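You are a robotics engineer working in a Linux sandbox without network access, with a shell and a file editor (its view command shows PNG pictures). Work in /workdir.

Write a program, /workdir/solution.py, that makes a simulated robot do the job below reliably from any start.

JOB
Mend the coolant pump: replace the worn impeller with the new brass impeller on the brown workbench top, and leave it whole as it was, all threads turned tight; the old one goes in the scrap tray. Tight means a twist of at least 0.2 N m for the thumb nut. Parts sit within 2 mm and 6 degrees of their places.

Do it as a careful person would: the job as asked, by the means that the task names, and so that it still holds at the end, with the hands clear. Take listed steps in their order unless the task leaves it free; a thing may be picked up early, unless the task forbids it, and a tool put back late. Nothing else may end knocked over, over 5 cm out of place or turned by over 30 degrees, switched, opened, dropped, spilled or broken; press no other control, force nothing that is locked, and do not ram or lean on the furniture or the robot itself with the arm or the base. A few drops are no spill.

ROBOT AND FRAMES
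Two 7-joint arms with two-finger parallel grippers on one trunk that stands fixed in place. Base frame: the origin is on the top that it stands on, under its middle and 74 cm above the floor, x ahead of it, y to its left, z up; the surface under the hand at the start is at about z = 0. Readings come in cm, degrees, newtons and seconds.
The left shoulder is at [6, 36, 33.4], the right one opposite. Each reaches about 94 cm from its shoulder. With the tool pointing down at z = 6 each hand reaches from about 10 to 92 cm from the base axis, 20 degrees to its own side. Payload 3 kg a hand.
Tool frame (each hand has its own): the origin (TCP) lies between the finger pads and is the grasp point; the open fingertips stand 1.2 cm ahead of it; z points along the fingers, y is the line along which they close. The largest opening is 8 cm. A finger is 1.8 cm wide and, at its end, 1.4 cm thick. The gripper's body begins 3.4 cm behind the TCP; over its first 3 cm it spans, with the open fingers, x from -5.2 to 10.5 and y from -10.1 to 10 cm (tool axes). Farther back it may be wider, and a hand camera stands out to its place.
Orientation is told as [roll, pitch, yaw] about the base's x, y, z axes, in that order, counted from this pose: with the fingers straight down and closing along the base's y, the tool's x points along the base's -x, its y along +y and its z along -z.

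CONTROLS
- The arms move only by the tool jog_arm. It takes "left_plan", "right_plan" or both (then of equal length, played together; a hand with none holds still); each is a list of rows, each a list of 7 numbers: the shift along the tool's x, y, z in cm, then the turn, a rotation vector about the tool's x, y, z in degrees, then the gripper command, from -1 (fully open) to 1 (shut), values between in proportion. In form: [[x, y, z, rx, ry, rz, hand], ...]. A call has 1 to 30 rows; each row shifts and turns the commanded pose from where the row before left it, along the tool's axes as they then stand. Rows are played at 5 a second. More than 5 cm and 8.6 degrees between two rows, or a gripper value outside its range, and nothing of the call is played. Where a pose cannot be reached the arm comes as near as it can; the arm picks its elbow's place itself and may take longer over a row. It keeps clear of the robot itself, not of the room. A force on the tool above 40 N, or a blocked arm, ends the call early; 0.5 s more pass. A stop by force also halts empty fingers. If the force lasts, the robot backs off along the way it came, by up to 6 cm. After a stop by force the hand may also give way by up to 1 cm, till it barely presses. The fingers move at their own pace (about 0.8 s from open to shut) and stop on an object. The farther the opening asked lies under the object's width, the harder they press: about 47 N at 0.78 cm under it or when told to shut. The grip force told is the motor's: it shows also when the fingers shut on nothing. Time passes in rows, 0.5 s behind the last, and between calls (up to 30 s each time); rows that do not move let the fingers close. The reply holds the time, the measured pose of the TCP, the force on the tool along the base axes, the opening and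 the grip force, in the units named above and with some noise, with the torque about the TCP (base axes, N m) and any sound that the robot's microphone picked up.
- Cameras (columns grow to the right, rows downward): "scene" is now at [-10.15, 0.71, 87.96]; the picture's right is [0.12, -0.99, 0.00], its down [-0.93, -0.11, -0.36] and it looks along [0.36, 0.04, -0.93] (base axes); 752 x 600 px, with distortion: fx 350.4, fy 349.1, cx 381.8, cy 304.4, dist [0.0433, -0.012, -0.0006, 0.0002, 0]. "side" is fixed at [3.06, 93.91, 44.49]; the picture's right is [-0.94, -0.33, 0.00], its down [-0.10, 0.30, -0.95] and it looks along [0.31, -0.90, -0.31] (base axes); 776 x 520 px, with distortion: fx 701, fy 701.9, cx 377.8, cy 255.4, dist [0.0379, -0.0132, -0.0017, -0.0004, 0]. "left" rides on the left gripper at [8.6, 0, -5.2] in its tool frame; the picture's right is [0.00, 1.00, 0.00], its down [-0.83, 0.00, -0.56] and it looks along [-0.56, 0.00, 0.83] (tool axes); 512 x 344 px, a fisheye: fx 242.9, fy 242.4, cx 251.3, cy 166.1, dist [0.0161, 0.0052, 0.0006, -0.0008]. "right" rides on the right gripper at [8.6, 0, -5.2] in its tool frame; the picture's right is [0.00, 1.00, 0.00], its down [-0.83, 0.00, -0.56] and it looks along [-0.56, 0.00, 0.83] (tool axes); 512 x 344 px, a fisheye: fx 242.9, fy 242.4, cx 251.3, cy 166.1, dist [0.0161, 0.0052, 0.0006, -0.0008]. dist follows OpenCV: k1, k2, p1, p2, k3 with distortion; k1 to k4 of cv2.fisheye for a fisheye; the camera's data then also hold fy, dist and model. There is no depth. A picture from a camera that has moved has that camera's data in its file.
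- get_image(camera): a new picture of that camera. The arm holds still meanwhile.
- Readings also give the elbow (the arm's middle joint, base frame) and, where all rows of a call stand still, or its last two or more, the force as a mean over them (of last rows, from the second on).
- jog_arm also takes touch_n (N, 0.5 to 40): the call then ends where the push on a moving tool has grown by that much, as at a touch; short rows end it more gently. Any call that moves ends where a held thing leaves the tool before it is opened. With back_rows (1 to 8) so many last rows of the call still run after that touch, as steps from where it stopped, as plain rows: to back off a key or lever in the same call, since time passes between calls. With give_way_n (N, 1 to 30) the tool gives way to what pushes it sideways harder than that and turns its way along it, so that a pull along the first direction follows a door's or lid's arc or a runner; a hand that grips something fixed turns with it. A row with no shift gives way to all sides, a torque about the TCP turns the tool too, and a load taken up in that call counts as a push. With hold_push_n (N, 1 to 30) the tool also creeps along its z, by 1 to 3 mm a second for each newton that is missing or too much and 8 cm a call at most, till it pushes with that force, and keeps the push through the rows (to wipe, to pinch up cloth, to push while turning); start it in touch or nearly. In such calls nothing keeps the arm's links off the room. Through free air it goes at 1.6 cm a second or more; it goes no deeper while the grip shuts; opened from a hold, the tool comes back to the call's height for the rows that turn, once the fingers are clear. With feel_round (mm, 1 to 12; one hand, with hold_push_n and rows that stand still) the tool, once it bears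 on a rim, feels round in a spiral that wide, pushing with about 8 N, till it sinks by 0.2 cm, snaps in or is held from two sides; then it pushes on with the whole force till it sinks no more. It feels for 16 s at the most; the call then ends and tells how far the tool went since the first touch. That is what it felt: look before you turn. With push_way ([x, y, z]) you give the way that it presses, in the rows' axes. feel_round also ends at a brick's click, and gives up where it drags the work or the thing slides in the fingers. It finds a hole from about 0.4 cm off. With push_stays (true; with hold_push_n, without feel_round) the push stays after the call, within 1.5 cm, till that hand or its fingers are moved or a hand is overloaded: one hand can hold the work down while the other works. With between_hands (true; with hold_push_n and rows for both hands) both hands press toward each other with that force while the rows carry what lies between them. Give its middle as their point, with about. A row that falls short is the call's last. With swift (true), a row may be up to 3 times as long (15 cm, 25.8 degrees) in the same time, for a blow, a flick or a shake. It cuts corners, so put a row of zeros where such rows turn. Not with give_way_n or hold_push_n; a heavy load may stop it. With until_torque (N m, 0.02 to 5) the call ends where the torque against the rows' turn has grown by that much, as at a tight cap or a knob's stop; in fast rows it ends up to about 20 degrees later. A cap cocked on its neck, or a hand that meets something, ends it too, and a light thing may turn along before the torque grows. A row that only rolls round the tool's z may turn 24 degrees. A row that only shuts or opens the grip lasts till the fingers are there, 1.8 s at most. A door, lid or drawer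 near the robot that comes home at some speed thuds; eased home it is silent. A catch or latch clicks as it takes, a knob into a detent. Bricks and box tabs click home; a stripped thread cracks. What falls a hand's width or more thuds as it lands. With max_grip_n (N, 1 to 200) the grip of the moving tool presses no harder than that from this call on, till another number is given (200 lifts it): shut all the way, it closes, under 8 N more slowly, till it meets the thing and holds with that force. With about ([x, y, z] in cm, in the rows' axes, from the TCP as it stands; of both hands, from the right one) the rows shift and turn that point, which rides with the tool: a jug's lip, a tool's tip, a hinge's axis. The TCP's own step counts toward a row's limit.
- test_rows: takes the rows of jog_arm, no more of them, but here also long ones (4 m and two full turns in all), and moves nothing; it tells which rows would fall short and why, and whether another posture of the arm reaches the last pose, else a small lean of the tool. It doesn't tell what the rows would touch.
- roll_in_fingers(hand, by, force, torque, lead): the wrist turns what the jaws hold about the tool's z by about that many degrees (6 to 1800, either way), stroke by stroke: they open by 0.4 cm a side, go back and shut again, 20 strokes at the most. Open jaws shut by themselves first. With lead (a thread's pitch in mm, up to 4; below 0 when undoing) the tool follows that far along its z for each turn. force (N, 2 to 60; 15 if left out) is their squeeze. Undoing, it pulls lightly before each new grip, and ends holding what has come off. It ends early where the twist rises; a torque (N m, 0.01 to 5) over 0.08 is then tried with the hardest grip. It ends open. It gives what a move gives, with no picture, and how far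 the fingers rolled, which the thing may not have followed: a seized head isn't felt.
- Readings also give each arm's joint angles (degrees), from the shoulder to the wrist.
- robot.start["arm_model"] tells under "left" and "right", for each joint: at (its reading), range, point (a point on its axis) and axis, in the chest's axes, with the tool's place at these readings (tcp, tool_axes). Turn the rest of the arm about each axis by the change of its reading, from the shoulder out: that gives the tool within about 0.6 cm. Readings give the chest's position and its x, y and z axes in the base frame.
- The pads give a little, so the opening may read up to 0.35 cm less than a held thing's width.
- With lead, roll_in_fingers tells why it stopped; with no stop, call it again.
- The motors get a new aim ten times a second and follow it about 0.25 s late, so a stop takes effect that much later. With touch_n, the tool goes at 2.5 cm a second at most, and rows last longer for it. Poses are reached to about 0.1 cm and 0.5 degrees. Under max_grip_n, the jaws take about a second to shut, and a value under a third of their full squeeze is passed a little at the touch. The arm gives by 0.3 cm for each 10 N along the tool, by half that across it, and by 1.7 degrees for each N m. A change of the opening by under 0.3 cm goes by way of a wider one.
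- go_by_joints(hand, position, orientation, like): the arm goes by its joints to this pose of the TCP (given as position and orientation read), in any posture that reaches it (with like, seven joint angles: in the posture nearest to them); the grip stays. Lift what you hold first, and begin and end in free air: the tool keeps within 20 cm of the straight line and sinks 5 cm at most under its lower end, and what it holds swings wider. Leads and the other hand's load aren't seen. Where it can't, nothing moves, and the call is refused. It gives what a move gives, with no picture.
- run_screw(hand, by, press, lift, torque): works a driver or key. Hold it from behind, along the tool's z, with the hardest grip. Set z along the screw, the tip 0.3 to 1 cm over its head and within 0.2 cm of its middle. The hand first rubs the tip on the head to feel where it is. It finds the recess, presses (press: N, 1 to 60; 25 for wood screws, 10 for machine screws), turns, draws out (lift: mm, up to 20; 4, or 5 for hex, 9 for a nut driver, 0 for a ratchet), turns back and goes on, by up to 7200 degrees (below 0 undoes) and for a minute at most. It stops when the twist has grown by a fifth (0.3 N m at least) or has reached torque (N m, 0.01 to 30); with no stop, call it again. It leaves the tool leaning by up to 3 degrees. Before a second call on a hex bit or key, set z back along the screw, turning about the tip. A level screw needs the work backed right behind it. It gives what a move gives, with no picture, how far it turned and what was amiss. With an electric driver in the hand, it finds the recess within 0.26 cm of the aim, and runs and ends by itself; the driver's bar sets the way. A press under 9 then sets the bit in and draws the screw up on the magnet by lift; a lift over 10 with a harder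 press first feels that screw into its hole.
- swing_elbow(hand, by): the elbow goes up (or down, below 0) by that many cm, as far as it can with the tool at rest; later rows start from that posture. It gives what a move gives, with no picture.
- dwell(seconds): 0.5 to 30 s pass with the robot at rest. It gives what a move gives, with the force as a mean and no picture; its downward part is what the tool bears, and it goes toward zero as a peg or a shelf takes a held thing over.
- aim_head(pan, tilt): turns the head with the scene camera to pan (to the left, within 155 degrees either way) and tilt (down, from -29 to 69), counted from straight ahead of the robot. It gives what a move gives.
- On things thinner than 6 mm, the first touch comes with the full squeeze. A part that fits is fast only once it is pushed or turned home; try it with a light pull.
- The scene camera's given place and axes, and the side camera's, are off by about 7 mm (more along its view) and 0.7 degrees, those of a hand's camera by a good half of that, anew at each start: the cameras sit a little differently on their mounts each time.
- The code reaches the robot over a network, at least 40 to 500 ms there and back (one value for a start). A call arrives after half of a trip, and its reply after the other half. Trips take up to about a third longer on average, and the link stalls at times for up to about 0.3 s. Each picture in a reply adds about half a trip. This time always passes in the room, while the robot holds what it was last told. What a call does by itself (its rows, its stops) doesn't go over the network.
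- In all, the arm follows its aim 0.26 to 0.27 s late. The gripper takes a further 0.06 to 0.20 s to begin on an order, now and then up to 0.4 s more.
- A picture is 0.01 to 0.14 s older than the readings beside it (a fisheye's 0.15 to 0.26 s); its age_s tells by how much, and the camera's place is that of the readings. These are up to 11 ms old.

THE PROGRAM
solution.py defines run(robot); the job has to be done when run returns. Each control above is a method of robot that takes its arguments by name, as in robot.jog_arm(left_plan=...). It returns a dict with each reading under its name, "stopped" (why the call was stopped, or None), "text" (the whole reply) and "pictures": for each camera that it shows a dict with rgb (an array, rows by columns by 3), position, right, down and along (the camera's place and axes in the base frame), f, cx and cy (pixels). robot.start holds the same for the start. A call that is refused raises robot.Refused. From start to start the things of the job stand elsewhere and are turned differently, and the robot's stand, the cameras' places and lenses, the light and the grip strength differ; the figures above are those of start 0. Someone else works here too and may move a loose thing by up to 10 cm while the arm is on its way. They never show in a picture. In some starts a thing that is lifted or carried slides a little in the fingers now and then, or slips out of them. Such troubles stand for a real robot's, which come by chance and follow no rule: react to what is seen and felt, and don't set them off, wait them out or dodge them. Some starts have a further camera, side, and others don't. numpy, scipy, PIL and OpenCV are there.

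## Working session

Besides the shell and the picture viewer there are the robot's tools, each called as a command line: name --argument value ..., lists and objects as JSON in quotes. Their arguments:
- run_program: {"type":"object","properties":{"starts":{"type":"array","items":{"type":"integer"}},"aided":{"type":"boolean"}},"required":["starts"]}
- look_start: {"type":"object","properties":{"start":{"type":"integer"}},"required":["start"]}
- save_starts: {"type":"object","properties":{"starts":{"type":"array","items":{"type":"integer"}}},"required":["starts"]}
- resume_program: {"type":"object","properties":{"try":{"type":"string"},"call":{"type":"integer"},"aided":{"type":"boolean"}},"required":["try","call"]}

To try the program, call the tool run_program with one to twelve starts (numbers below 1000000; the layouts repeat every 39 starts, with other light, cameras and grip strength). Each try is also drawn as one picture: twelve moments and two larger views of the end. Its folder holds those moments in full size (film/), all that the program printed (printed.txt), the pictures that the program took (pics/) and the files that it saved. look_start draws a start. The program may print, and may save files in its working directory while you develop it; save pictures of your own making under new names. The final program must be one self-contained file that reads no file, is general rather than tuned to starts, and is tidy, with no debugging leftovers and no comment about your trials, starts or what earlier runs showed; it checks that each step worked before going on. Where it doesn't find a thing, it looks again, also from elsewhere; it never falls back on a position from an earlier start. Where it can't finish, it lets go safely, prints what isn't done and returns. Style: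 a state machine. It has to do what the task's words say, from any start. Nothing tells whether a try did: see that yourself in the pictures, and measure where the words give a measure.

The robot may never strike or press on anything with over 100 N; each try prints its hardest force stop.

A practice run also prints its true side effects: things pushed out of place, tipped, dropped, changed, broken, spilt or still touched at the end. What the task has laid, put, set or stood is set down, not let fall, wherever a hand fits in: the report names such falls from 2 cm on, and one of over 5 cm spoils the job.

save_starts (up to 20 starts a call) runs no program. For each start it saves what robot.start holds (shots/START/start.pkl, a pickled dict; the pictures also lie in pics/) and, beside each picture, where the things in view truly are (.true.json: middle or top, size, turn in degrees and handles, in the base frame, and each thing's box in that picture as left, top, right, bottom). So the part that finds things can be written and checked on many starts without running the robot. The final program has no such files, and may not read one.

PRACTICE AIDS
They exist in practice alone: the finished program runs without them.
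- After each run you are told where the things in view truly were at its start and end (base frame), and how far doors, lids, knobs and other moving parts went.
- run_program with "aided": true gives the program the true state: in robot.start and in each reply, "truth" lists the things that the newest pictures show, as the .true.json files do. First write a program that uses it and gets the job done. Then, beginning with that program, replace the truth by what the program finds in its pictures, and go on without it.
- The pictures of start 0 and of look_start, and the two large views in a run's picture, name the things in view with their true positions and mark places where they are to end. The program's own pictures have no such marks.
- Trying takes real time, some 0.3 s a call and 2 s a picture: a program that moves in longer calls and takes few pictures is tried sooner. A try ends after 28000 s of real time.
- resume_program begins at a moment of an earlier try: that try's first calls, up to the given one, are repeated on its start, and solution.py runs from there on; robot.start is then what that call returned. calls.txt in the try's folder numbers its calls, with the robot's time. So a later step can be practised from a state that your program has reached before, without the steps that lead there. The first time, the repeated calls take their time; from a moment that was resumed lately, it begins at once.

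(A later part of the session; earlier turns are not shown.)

```bash
cd /workdir; cat src/d_job.py | sed -n 520,820p
```

```text
        arm.travel(seat)
        part.regrip = True
        arm.approach(seat, entry + kind.grip + 0.6 - seat[2])
        arm.lower(seat - [0, 0, 0.2, 0, 0, 0], 0.25)
        play = 0.35 if kind is NUT else 0.2
        for turn in (0,) if kind is NUT else (0, 9, -18):
            if turn and arm.pose[2] > seat[2] + play:
                arm.press(12, turn if kind is not COVER else turn / 6)
            if not turn or arm.pose[2] > seat[2] + play:
                arm.press(int(4 + 4 * (arm.pose[2] - seat[2])))
        if abs(arm.pose[2] - seat[2]) > play:
            height = arm.pose[2] - seat[2]
            arm.rise(2.0)
            raise Trouble(f'the {kind.name} stays {height:.1f} cm above its seat')
        if kind is IMPELLER:
            self.centre_on_shaft()
        arm.open(kind.opening - 0.4)
        part.place, part.regrip = Place.PUMP, False
        part.turns = (THREAD_TOP - NUT_SEAT) / PITCH if kind is NUT else 0.0
        return State.CHOOSE

    def centre_on_shaft(self):
        """Turn the held impeller to the middle of the play that it has on the shaft."""
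        arm, ends = self.arm, []
        for turn in (15, -24):
            arm.jog(arm.turns(turn, 1.5), until_torque=0.07)
            ends.append(arm.pose[3])
        arm.jog(arm.turns(np.mean(ends) - arm.pose[3], 2))

    def run_down(self):
        """Screw a nut on until it is within a turn of the cover, so that the cover is drawn down evenly."""
        nut = self.part
        if length(self.arm.pose[:3] - nut.seat[:3]) > 1:
            self.come_to(nut)
        while nut.turns > 1:
            self.stroke(nut, -360 * (nut.turns - 0.9), 10)
        self.arm.open(NUT_PLAY)
        return State.CHOOSE

    def turn_until(self, nut, torque, step, most):
        """Do a nut up until it withstands a torque; how far it turned."""
        self.come_to(nut)
        total = 0.0
        while total < most:
            stopped, turned = self.stroke(nut, -30 * step, FIRM, step, torque)
            total += turned
            if stopped:
                self.arm.open(NUT_PLAY)
                return total
        self.arm.open(NUT_PLAY)
        raise Trouble('the thumb nut does not get tight')

    def tighten(self):
        arm = self.arm
        for torque, step, most in ((0.08, 5, 1100), (TIGHTEN, 2, 400)):
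            for nut in self.nuts:
                self.turn_until(nut, torque, step, most)
        for nut in self.nuts:
            if self.turn_until(nut, PROOF, 2, 200) > 14:
                raise Trouble('a thumb nut still turned')
            arm.rise(1.8)
            arm.open(1.0)
            arm.lower(upright(nut.seat[:2], NUT_SEAT + NUT.height + 0.7, arm.pose[3]), 0.12)
            height = arm.pose[2] - 1.2 - NUT.height - NUT_SEAT
            arm.rise(1.0)
            if abs(height) > 0.2:
                raise Trouble(f'a thumb nut stands {height:.1f} cm too high')
        self.tight = True
        return State.CHOOSE

    # Getting a lost part back

    def lookouts(self):
        """Places from which to look for the lost part, the likeliest first."""
        part, tries = self.part, self.tries(State.SEARCH)
        yield part.xy + 5 * min(tries, 1) * heading(120 * tries)
        self.use(self.worker)
        grid = Grid(self.pump, 55, 0.5)
        allowed = grid.within(self.pump, 45) & ~in_box(grid.xy - self.pump, self.pump_yaw, PLATE)
        yield from spot_parts(self.overview(tries), grid, part.kind, allowed & self.vacant(at_height(grid.xy, 1.0), 2.5))
        ring = self.pump + 22 * heading(np.arange(0, 360, 90) + 45 * tries)
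        yield from sorted(ring, key=lambda xy: length(xy - part.xy))

    def vacant(self, points, apart=1.3):
        """Whether the middle of the lost part can be at these points: on the bench or the pump, and in no other thing."""
        xy, z = points[..., :2], points[..., 2]
        distance, ground = length(xy - self.pump), self.bench.grid.read(self.bench.heights, xy)
        free = (z > np.where(distance < 3.5, 2.4, 0.5)) & (z > ground - 2.5) & ((z < 4.2) | (distance < 8))
        others = [at_height(part.site[0], part.site[1] + part.kind.height / 2) for part in self.standing()
                  if part.place is not Place.PUMP or part.kind.tubes == self.part.kind.tubes]
        for middle in [at_height(self.port, 1.3), *others]:
            free &= length(points - middle) > apart
        return free

    def views_round(self, xy, z):
        """Views of a place from three sides."""
        self.use(self.worker if length(xy - self.worker.base) < REACH[1] + 10 else self.helper)
        return [self.arm.look_from(xy, z, self.arm.safe_yaw(xy) + turn) for turn in (-80, 0, 80)]

    def sighting(self, views, near):
        """How well the lost part fits the views near a point, and how it lies there. On the pump it shows less well."""
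        kind = self.part.kind
        raised = in_box(near[:2] - self.pump, self.pump_yaw, PLATE, kind.radius) or self.in_tray(near[:2])
        middle, axis, score = fit_pose(views, kind, near, self.vacant, (0, 0.5) if raised else (0,), 0.5 * (self.arm is self.helper))
        return score + 0.25 * (middle[2] > 4), np.array([middle, axis, lug_way(views, middle, axis)])

    def look_round(self, near):
        """The best sighting of the lost part round a place, checked from close by."""
        views = self.views_round(near, LOOKOUT)
        sightings = [self.sighting(views, point) for point in spot_strays(views, self.part.kind, near, self.vacant, 5)]
        score, lie = max(sightings, key=lambda sighting: sighting[0], default=(0, None))
        if score < FAINT:
            return score, lie
        xy, z = lie[0, :2], lie[0, 2]
        return self.sighting(self.views_round(xy, max(CARRY + 1, z + 9) if self.open_way(xy) else LOOKOUT), lie[0])

    def in_tray(self, xy):
        return in_box(xy - self.tray[0], self.tray[1], TRAY, -1.5)

    def search(self):
        part, best = self.part, FAINT
        for near in self.lookouts():
            with suppress(Trouble):
                score, lie = self.look_round(near)
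                if score > best:
                    best, part.lie = score, lie
            if best > SURE:
                break
        if best == FAINT:
            raise Trouble(f'the {part.kind.name} is not to be seen')
        middle, axis, lugs = part.lie
        part.xy = middle[:2]
        if part.kind is COVER:
            part.yaw = bearing(lugs)
        if part is self.worn and self.in_tray(part.xy):
            part.place = Place.TRAY
            return State.CHOOSE
        stands = axis[2] > 0.99 and middle[2] < part.kind.height / 2 + 0.3 and self.grip_yaws(part)[1].any()
        if not (stands and part.misses < 3 and self.picker.spans(part.xy, REACH[1]) and self.open_way(part.xy)):
            return State.RETRIEVE
        part.place = Place.BENCH
        for other in self.parts:
            other.spot = None
        return State.CHOOSE

    def relief(self, margin):
        """The heights of everything but the part that is being worked on."""
        grid = Grid(self.pump, 55, 0.2)
        tray = grid.xy - self.tray[0], self.tray[1], TRAY
        shapes = [(in_box(grid.xy - self.pump, self.pump_yaw, PLATE), PLATE_TOP), (in_box(*tray), TRAY_FLOOR),
                  (in_box(*tray) & ~in_box(*tray, -0.6), TRAY_RIM), (grid.paint(HOUSING, self.pump, self.pump_yaw), STACK[1][1]),
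                  (grid.within(self.port, 1.0), 2.0), (grid.within(self.pump, 0.55), SHAFT_TOP)]
        shapes += [(grid.within(nut.seat[:2], 0.3), STUD_TOP) for nut in self.nuts]
        for part in self.standing():
            xy, foot, yaw = part.site
            shapes += [(grid.paint(body(part.kind), xy, yaw), foot + 1.3)]
            shapes += [(grid.within(xy, outer), foot + top) for _, outer, _, top in part.kind.tubes]
        return Relief(grid, self.bench, shapes, margin)

    def grips(self, arm):
        """The ways for an arm to grip the lost part clear of everything else, the best first: pose, width and opening."""
        part, kind, options = self.part, self.part.kind, []
        middle, axis, _ = part.lie
        for margin, play, cramp in ((0.7, 2.2, 0.0), (0.3, 1.2, 0.5)):
            relief = self.relief(margin)
            for yaw, lean in product(self.pump_yaw + np.arange(-355, 360, 10), LEANS):
                pose = upright(middle[:2], middle[2], yaw, lean)
                axes, hold = tool_axes(pose), into_tool(pose, part.lie)
                usual = hold[1, 2] < -0.5
                pinch = kind.grip - 0.5 + 0.6 * abs(hold[1, 0]) if usual else np.mean(kind.tubes[0][2:])
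                width = kind.width if usual else 2 * kind.radius
                pose[:3] += (pinch - kind.height / 2) * axis - 0.5 * axes[:, 2]
                if not (arm.suits(pose[:2], yaw, lean) and self.open_to(pose[:2], yaw, arm)):
                    continue
                lack = max(0.0, 0.15 - pose[2] - relief.clearance(hand_points(width + play) @ axes.T, pose[:2]))
                if lack < 0.65 and (kind is not COVER or abs(hold[2, 1]) < 0.8):
                    work = 0.9 if part.passes(hold) else detour(heading(LEANS - 90) @ hold[1, ::2]).min()
                    cost = work + cramp + lack + 4 * abs(hold[1, 1]) + arm.strain(pose[:2], yaw, lean)
                    options.append((cost, pose + [0, 0, lack, 0, 0, 0], width, width + play))
        return [grip for _, *grip in sorted(options, key=lambda option: option[0])[:60]]

    def retrieve(self):
        part, (middle, axis, _) = self.part, self.part.lie
        height = CARRY if self.open_way(part.xy) else LOOKOUT
        for arm in (self.worker, self.helper):
            for goal, width, opening in self.grips(arm):
                self.use(arm)
                if arm.pose[2] < height - 1:
                    arm.rise(height - arm.pose[2])
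                if arm.reach_first([goal]) is None:
                    continue
                self.refused.append((goal[:2], goal[3]))    # unless it works
                self.surround(goal, opening, middle[2] + part.kind.depth(-axis[2]))
                arm.close(width, tolerance=0.7)
                self.refused.pop()
                self.take(part.lie)
                part.regrip = True
                arm.rise(height - arm.pose[2], give_way_n=4)
                return State.CHOOSE
        raise Trouble(f'the {part.kind.name} lies where no hand can grip it')

    def hand_over(self):
        giver, taker, part = self.arm, self.other, self.part
        try:
            giver.swing_round(giver.hub)
            giver.hold_out(MEETING)
            lie, ahead = out_of_tool(giver.pose, part.hold), tool_axes(giver.pose)[:, 2]
            goal = lie[0] + part.kind.perch * ahead
            taker.swing_round(taker.ready)
            taker.hold_out(goal + 12 * ahead)
            taker.open(part.kind.width + 2.2)
            taker.settle(np.r_[goal + 12 * ahead, taker.pose[3:]])
            giver.jog([giver.row()])
            taker.jog([taker.row(rise=-1.5)] * 5)
            if taker.lower(np.r_[goal, taker.pose[3:]], 0.3) and length(taker.pose[:3] - goal) > 0.5:
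                raise Trouble(f'the fingers do not get round the {part.kind.name}')
            taker.close(part.kind.width, tolerance=0.5)
            giver.open(2 * part.kind.radius + 1.6)
            self.arm, self.other = taker, giver
            lie[1] = ahead
            self.take(lie)
            part.xy = self.arm.hub
        finally:
            if abs(self.other.pose[5]) > 45:
                self.other.jog([self.other.row(rise=1.0)] * 10)
            self.other.swing_round(self.other.ready)
            self.other.swing_round(self.other.rest)
            self.arm.swing_round(self.arm.hub)
        return State.CHOOSE

    def standing_poses(self):
        """Poses that set the held part down with room round it, the best first, and how far the hand stays clear in each."""
        arm, part, grid, options = self.arm, self.part, self.bench.grid, []
        relief, points, solid = self.relief(0.5), hand_points(arm.reading('finger_gap') + 1.4), self.solid(part)
        planned = np.any([solid] + [grid.paint(body(other.kind) + fingers(other.kind), *other.spot) for other in self.parts
                                    if other.spot and other.place is Place.PUMP and self.worn is None], 0)
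        places = self.free_places(shared=arm is self.helper or self.scrapper is self.helper and part is self.worn)
        remote = 0.01 * length(places - self.pump) - 0.1 * np.minimum(grid.gap(self.bench.tall, [(0, 0, 0)], places), 11)
        remote -= sum(0.2 * np.minimum(grid.gap(mask, [(0, 0, part.kind.radius)], places), 4) for mask in (solid, planned))
        best = np.argsort(remote)[:60]
        for yaw, lean in product(self.pump_yaw + np.arange(-360, 360, 15), LEANS):
            usable = best[arm.suits(places[best], yaw, lean) & self.open_to(places[best], yaw, arm)]
            xy, pose = places[usable], part.resting((0, 0), 0.0, yaw, lean)
            _, axis, lugs = out_of_tool(pose, part.hold)
            clear = relief.clearance(pose[:3] + points @ tool_axes(pose).T, xy) - 0.1
            room = grid.gap(solid, body(part.kind), xy, bearing(lugs))
            cost = detour(axis[2]) + remote[usable] + arm.strain(xy, yaw, lean) - np.minimum(clear, 0) - 0.5 * np.minimum(room, 2)
            options += [(cost[k], pose + np.r_[xy[k], max(0, -clear[k]), 0, 0, 0], np.clip(clear[k], 0, 0.8))
                        for k in np.argsort(cost)[:2] if clear[k] > -1.4 and room[k] > 0.2]
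        return [option for _, *option in sorted(options, key=lambda option: option[0])[:60]]

    def stand_up(self):
        arm = self.arm
        for goal, give in self.standing_poses():
            if arm.reach_first([goal]) is not None:
                self.set_down(goal, give)
                arm.rise(3.0)
                if goal[4]:
                    arm.swing_round(arm.hub)
                return State.CHOOSE
        raise Trouble('there is no room on the bench')

    # Ending

    def finish(self):
        with suppress(Trouble, self.robot.Refused):
            self.arm.withdraw()
        print('The pump is mended, and the worn impeller lies in the scrap tray.')
        return State.DONE

    def give_up(self):
        arm = self.arm
        undone = [f'the {name} is not on the pump' for name in dict.fromkeys(
            part.kind.name for part in self.stack + self.nuts if part.place is not Place.PUMP)]
        if self.worn is None or self.worn.place is not Place.TRAY:
            undone.append('the worn impeller is not in the scrap tray')
        if not self.tight:
            undone.append('the thumb nuts are not known to be tight')
        print(f'Not done: {"; ".join(undone)}.')
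        if self.held:
            with suppress(Trouble, self.robot.Refused):
                self.stand_up()
        if self.held:
            arm.lower(np.r_[arm.pose[:2], 1.0, arm.pose[3:]], 0.2)
        arm.open(arm.reading('finger_gap') + 1)
        arm.rise(max(0.0, LOOKOUT - arm.pose[2]))
        return State.DONE


def run(robot):
    Job(robot).run()
```

```bash
cd /workdir; cat src/c_arm.py src/b_bench.py
```

```text
from b_bench import *
#---


# Moving

def tool_axes(pose):
    """The tool's axes for a pose (x, y, z, yaw, lean, roll)."""
    return Rotation.from_euler('xyz', pose[:2:-1], degrees=True).as_matrix() @ np.diag([-1.0, 1.0, -1.0])


def upright(xy, z, yaw, lean=0.0):
    return np.r_[xy, z, yaw, lean, 0.0]


def into_tool(pose, lie):
    """A lie (a part's middle, its axis and the line through its lugs) in the tool's axes."""
    return (lie - np.outer([1, 0, 0], pose[:3])) @ tool_axes(pose)


def out_of_tool(pose, hold):
    return hold @ tool_axes(pose).T + np.outer([1, 0, 0], pose[:3])


class Arm:
    """One arm. Its moves swing about its base, and are counted from the pose that it reads."""

    def __init__(self, robot, side):
        self.robot, self.side = robot, side
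        self.sign = 1 if side == 'right' else -1
        self.base = np.array([6.0, -36.0 * self.sign])
        self.reply = robot.start
        self.mount = np.zeros(6)
        self.squint = np.zeros(2)       # how far ahead and aside of its true place the camera sees a part under the hand
        self.hub = self.pose[:2]        # a place where the hand has room to turn
        self.grip, self.holding = -1.0, False
        self.home = upright(self.pose[:2], HIGH, self.pose[3])
        self.ready = self.base + 36 * heading(20 * self.sign)
        self.rest = self.ready          # where it waits while the other arm works

    def reading(self, name):
        return self.reply[f'{self.side}_{name}']

    @property
    def pose(self):
        position = np.array(self.reading('position'))
        roll, lean, yaw = self.reading('orientation')
        wound = self.azimuth(position[:2]) - self.sign * self.reading('joint angles')[6]
        return np.r_[position, wound + wrap(yaw - wound), lean, roll]

    @property
    def level_axes(self):
        return heading(self.pose[3] + np.array([0, 90]))

    def azimuth(self, xy):
        return bearing(xy - self.base)

    def spans(self, xy, farthest=EASY_REACH):
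        return (length(xy - self.base) > REACH[0]) & (length(xy - self.base) < farthest)

    def winds_to(self, xy, yaw):
        """Whether the wrist has that yaw at that place."""
        return abs(self.sign * (self.azimuth(xy) - yaw) + 45) <= 150

    def suits(self, xy, yaw, lean):
        return self.winds_to(xy, yaw) & self.spans(xy + 0.36 * lean * heading(yaw), REACH[1])

    def strain(self, xy, yaw, lean):
        """How awkward a pose is: it is easier to lean the wrist towards the base than away from it."""
        outward = lean * heading(yaw - self.azimuth(xy))[..., 0]
        return 0.004 * abs(lean) + 0.012 * np.maximum(outward, 0) + 0.001 * abs(yaw - self.easy_yaw(xy))

    def easy_yaw(self, xy):
        return self.azimuth(xy) + 30 * self.sign

    def look(self):
        self.jog([self.row()])      # the picture is older than the readings, so the hand comes to rest first
        return View(self.robot.get_image(camera=self.side)['pictures'][self.side], self.mount)

    def row(self, rise=0.0, turn=0.0):
        return [0.0, 0.0, -float(rise), 0.0, 0.0, -float(turn), self.grip]

    def rows(self, start, goals, pace):
        """Rows from start through the goals, with at most pace cm to a row; fast legs are eased."""
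        poses = [start]
        for goal in goals:
            begin, end = (np.r_[length(pose[:2] - self.base), self.azimuth(pose[:2]), pose[2:]] for pose in (poses[-1], goal))
            change = end - begin
            way = length([change[0], np.radians(change[1]) * max(begin[0], end[0]), change[2]])
            if goal is not goals[-1] and way < 0.4 and length(change[3:]) < 1:
                continue
            count = max(1, int(np.ceil(max(way / pace, length(change[3:]) / max(2 * pace, 6)))))
            steps = np.ones(count)
            if 1 < pace < 5 and count > 1:
                steps = np.r_[0.5, steps, 0.5, 0.2]
            for radius, azimuth, *rest in begin + np.outer(np.cumsum(steps) / steps.sum(), change):
                poses.append(np.r_[self.base + radius * heading(azimuth), rest])
        rows = []
        for before, after in zip(poses, poses[1:]):
            back = tool_axes(before).T
            turn = Rotation.from_matrix(back @ tool_axes(after)).as_rotvec(degrees=True)
            rows.append(np.r_[back @ (after[:3] - before[:3]), turn, self.grip].tolist())
        return rows

    def note(self, reply, may_stop=False):
        """Take in the reply to a move; True if the move was stopped, where it may be."""
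        self.reply, reason = reply, reply['stopped'] or ''
        if self.holding and ('left the tool' in reason or self.reading('finger_gap') < 0.6):
            self.holding = False
            raise Lost('the part has left the fingers')
        if reason and not may_stop:
            raise Trouble(reason)
        return bool(reason)

    def jog(self, rows, **options):
        """Play rows. True if the touch or the torque that was asked for ended them."""
        may_stop = 'touch_n' in options or 'until_torque' in options
        return any(self.note(self.robot.jog_arm(**{f'{self.side}_plan': rows[first:first + 30]}, **options), may_stop)
                   for first in range(0, len(rows), 30))

    def move(self, *goals):
        """Go through the goals; where that falls short, come back out."""
        start = self.pose
        self.jog(self.rows(start, goals, 4))
        miss = self.pose - goals[-1]
        if length(miss[:3]) > 1.0 or length(miss[3:]) > 4:
            self.jog(self.rows(self.pose, [goals[0] if len(goals) > 1 else start], 4))
            raise Trouble(f'the {self.side} hand does not get to {goals[-1][:4].round()}')

    def first_short(self, rows):
        """The number of rows that can be played before one falls short."""
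        short = self.robot.test_rows(**{f'{self.side}_plan': rows}).get(f'{self.side} hand would fall short')
        return int(re.search(r'\d+', short).group()) - 1 if short else len(rows)

    def route(self, goal):
        """The way over the things on the bench to above a goal that is in reach, or None. It may turn at the hub."""
        level = np.clip(max(self.pose[2], goal[2]), CARRY, LOOKOUT)
        up, across, over = (np.r_[pose[:2], max(pose[2], z), pose[3:]] for pose, z in
                            ((self.pose, level), (goal, level), (goal, CARRY)))
        for detour in ([], [upright(self.hub, max(up[2], across[2]), pose[3]) for pose in (up, across)]):
            way = [up, *detour, across, over]
            rows = self.rows(self.pose, way + [goal], 20)[:30]
            if self.first_short(rows) == len(rows):
                return way
        return None

    def reach_first(self, goals):
        """Go to above the first of some goals that is in reach, and return it; None if there is none."""
        for goal in goals:
            way = self.route(goal)
            if way:
                self.move(*way)
                return goal
        return None

    def travel(self, *goals):
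        goal = self.reach_first(goals)
        if goal is None:
            raise Trouble(f'the {self.side} hand does not reach {goals[0][:4].round()}')
        return goal

    def obstacle(self, xy):
        """The way from a place to the robot's post or the other arm, whichever is nearer."""
        return min((-xy, self.base * [1, -1] - xy), key=length)

    def safe_yaw(self, xy):
        """A yaw that keeps the hand's camera away from the rest of the robot."""
        easy, obstacle = self.easy_yaw(xy), self.obstacle(xy)
        return easy if length(obstacle) > 24 else easy + np.clip(wrap(bearing(obstacle) - easy), -120, 120)

    def look_from(self, xy, z, yaw):
        """A view from over a place, or from as near to it as the hand gets."""
        xy = self.base + np.clip(length(xy - self.base), *REACH) * heading(self.azimuth(xy))
        away = -heading(bearing(self.obstacle(xy)))
        self.travel(*(upright(xy + back * away, z, turn) for turn in (yaw, self.safe_yaw(xy)) for back in range(0, 16, 3)))
        return self.look()

    def yaw_range(self, z):
        """The yaws through which the hand can turn at a height under its present place."""
        *xy, height, yaw, _, _ = self.pose
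        ends = []
        for step in (-12, 12):
            turns = [self.row(turn=step) for k in range(1, 30) if self.winds_to(np.array(xy), yaw + k * step)]
            free = self.first_short([self.row(rise=z - height)] + turns) - 1
            ends.append(yaw + step * (free if free == len(turns) else free - 0.5))
        if ends[1] - ends[0] < 40:
            raise Trouble('the hand has no room to turn')
        return ends

    def settle(self, goal):
        """Correct the pose by small steps until it reads right."""
        for _ in range(3):
            miss = goal - self.pose
            if length(miss[:2]) < 0.08 and abs(miss[2]) < 0.15 and length(miss[3:]) < 0.7:
                break
            self.jog(self.rows(self.pose, [self.pose + 0.7 * miss], 1))

    def lower(self, goal, pace):
        """Go down to a goal; True if something is touched on the way."""
        return self.jog(self.rows(self.pose, [goal], pace), touch_n=4)

    def approach(self, goal, clearance):
        """From above a goal, come to rest exactly that far over it."""
        over = goal + [0, 0, clearance, 0, 0, 0]
        if self.pose[2] > over[2] + 0.3 and self.lower(over, 0.5):
            raise Trouble('something is in the way')
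        self.settle(over)

    def rise(self, by, **options):
        self.jog(self.rows(self.pose, [self.pose + [0, 0, by, 0, 0, 0]], 0.6), **options)

    def press(self, count, turn=0.0):
        """Push down lightly for some rows, giving way to the sides, and turn if the part lets it."""
        limit = {'until_torque': 0.08} if turn else {}
        self.jog([self.row(turn=turn / count)] * count, hold_push_n=7, give_way_n=1.5, **limit)

    def turns(self, degrees, step=23.0, rise=0.0):
        """Rows that turn the hand about its axis."""
        count = max(1, int(np.ceil(abs(degrees) / step)))
        return [self.row(rise / count, degrees / count)] * count

    @staticmethod
    def grip_for(width):
        return float(np.clip(1 - width / 4, -1, 1))

    def open(self, width):
        if self.grip != self.grip_for(width):
            self.grip, self.holding = self.grip_for(width), False
            self.jog([self.row()])

    def close(self, width, force=FIRM, before=(), tolerance=0.3):
        """After some rows, shut the fingers on something that wide."""
        self.grip, self.holding = 1.0, False
        self.jog([*before, self.row()], max_grip_n=force)
        gap = self.reading('finger_gap')
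        if abs(gap - width) > tolerance:
            self.open(max(gap, width) + 1.4)
            raise Trouble(f'the fingers shut to {gap} cm instead of {width:.2f} cm')
        self.holding = True

    def withdraw(self):
        """Go up over the hub, unless the hand is high already."""
        if self.pose[2] < HIGH - 1:
            self.travel(upright(self.hub, HIGH, self.easy_yaw(self.hub)))

    def swing_to(self, xy):
        """Go to a far place, high over everything."""
        self.withdraw()
        self.move(upright(xy, HIGH, self.easy_yaw(xy)))

    def swing_round(self, xy):
        """Go to a place high up by the joints, which also gives the arm its usual posture."""
        self.withdraw()
        start, end = self.azimuth(self.pose[:2]), self.azimuth(xy)
        for azimuth in np.linspace(start, end, int(abs(end - start) / 60) + 2)[1:].tolist():
            position = at_height(self.base + length(xy - self.base) * heading(azimuth), HIGH + 3)
            self.go_by_joints(position, [0, 0, azimuth], [self.sign * azimuth, 0, 0, 105, 0, 75, 0])

    def hold_out(self, position):
        """Point the fingers level at the other arm, whose fingers then lie crosswise to them."""
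        yaw, wrist = (0, 3) if self.side == 'right' else (180, 93)
        self.go_by_joints(position, [90, 45, yaw], [22, -14, 3, 144, 107, 71, wrist])

    def go_by_joints(self, position, orientation, like):
        self.note(self.robot.go_by_joints(hand=self.side, position=list(map(float, position)), orientation=orientation, like=like))
from a_vision import *
#---


# Room on the bench

HAND = ((0, -6.8, 3.4), (0, -3.4, 3.4), (0, 3.4, 3.4), (0, 6.8, 3.4), (3.3, 0, 2), (-4, 0, 4), (-7.5, 0, 3.6))
BASES = ((6, -36, 11), (6, 36, 11))
STEEP = 2.7     # how steeply unknown things are taken to rise from their edges
HOUSING = ((-2.7, 0, 3.8), (0, 0, 4.0), (2.7, 0, 3.8))
TOWER = ((0, 0, 2.9), (-STUD, 0, 1.4), (-3.5, 0, 1.4), (3.5, 0, 1.4), (STUD, 0, 1.4))


def body(kind):
    """Discs (ahead, aside, radius) that cover a part."""
    return [(0, 0, kind.radius)] + [(ahead, 0, 1) for ahead in (-STUD, -3.7, 3.7, STUD) if kind is COVER]


def fingers(kind):
    return [(0, side * (kind.opening / 2 + 0.7), 1.2) for side in (-1, 1)]


@cache
def hand_points(opening):
    """Points on the front of the fingers, the hand's body, its camera and the wrist, in the tool's axes."""
    def spread(ends, z):
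        return np.linspace(*ends, int(np.ptp(ends) / (0.7 if z > -5 else 3)) + 2)

    inner = opening / 2
    faces = (((-0.9, 0.9), (inner, inner + 1.4), 1.2), ((-1, 1), (inner, inner + 2.4), -1),
             ((-2.4, 2.4), (0, 10.2), -3.4), ((-3.2, 3.2), (0, 10.2), -4.4), ((-5.2, -3.2), (0, 2), -4.55),
             ((7, 9.6), (0, 2), -4.9), ((-6, 6), (0, 6), -11), ((-8, 8), (0, 8), -20))
    return np.array([(x, side * y, z) for xs, ys, z in faces for x, y, side in product(spread(xs, z), spread(ys, z), (-1, 1))])


class Bench:
    """A map of the bench top. What is not known to be bare or low counts as tall."""

    def __init__(self, view, pump, pump_yaw, tray, loose):
        self.grid = grid = Grid((30, 0), 65, 0.5)
        small = np.any([grid.within(xy, 7 if kind is COVER else kind.radius + 1.8) for kind, xy in loose], 0)
        low = in_box(grid.xy - pump, pump_yaw, (PLATE[0] + 1.5, PLATE[1]), 2.5) | in_box(grid.xy - tray[0], tray[1], TRAY, 3)
        bases = grid.paint(BASES, (0, 0), 0)
        self.blocked = (view.share(grid, 'bench', 0, 1, 0) < 0.55) & ~small | in_box(grid.xy - pump, pump_yaw, PLATE)
        self.unknown = self.blocked & ~low
        self.fixed = grid.paint(TOWER, pump, pump_yaw) | bases
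        self.tall = self.unknown | self.fixed
        self.heights = np.minimum(STEEP * grid.distances(~self.unknown & ~bases), LOOKOUT - 2)

    def arrange(self, wishes, xy, yaws, lying):
        """Give each wish (kind, table of allowed places and yaws) a spot, as roomy as can be; None if there is none.

        Lying are the (kind, xy, yaw) of the parts that are on the bench already.
        """
        xy = xy[:, None]
        hand_room = np.minimum(self.grid.gap(self.tall, HAND, xy, yaws), self.grid.gap(self.unknown, [(0, 0, 4)], xy, yaws))
        inward = -length(xy - xy.mean(0))
        for margin in (2.0, 1.5, 1.1, 0.8, 0.5, 0.2):
            for liking in (inward, -xy[..., 0], xy[..., 0], xy[..., 1], -xy[..., 1]):
                spots = self.pack(wishes, xy, yaws, list(lying), margin, np.where(hand_room >= margin, liking, -np.inf))
                if spots:
                    return spots
        return None

    def pack(self, wishes, xy, yaws, lying, margin, liking):
        spots = []
        solid, swept = self.blocked.copy(), self.blocked.copy()
        for kind, allowed in wishes:
            while lying:
                other, *spot = lying.pop()
                solid |= self.grid.paint(body(other), *spot)
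                swept |= self.grid.paint(body(other) + fingers(other), *spot)
            places, turns = np.nonzero(allowed & (liking > -np.inf))
            options = xy[places, 0], yaws[turns]
            roomy = np.minimum(self.grid.gap(swept, body(kind), *options), self.grid.gap(solid, fingers(kind), *options)) >= margin
            if not roomy.any():
                return None
            best = np.argmax(np.where(roomy, liking[places, turns] - 0.01 * abs(yaws[turns] - yaws.mean()), -np.inf))
            spots.append((options[0][best], options[1][best]))
            lying.append((kind, *spots[-1]))
        return spots


class Relief:
    """How high things stand round a place: the bench's unknown things, and some (mask, top), all widened by a margin."""

    def __init__(self, grid, bench, shapes, margin):
        self.grid, self.heights = grid, bench.grid.read(bench.heights, grid.xy)
        for mask, top in shapes:
            self.heights = np.maximum(self.heights, np.float32(top) * (grid.distances(mask) <= margin))

    def clearance(self, points, places):
        """How far some points stay above everything, when they are carried to each of the places."""
        return (points[:, 2] - self.grid.read(self.heights, np.asarray(places)[..., None, :] + points[:, :2])).min(-1)
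```

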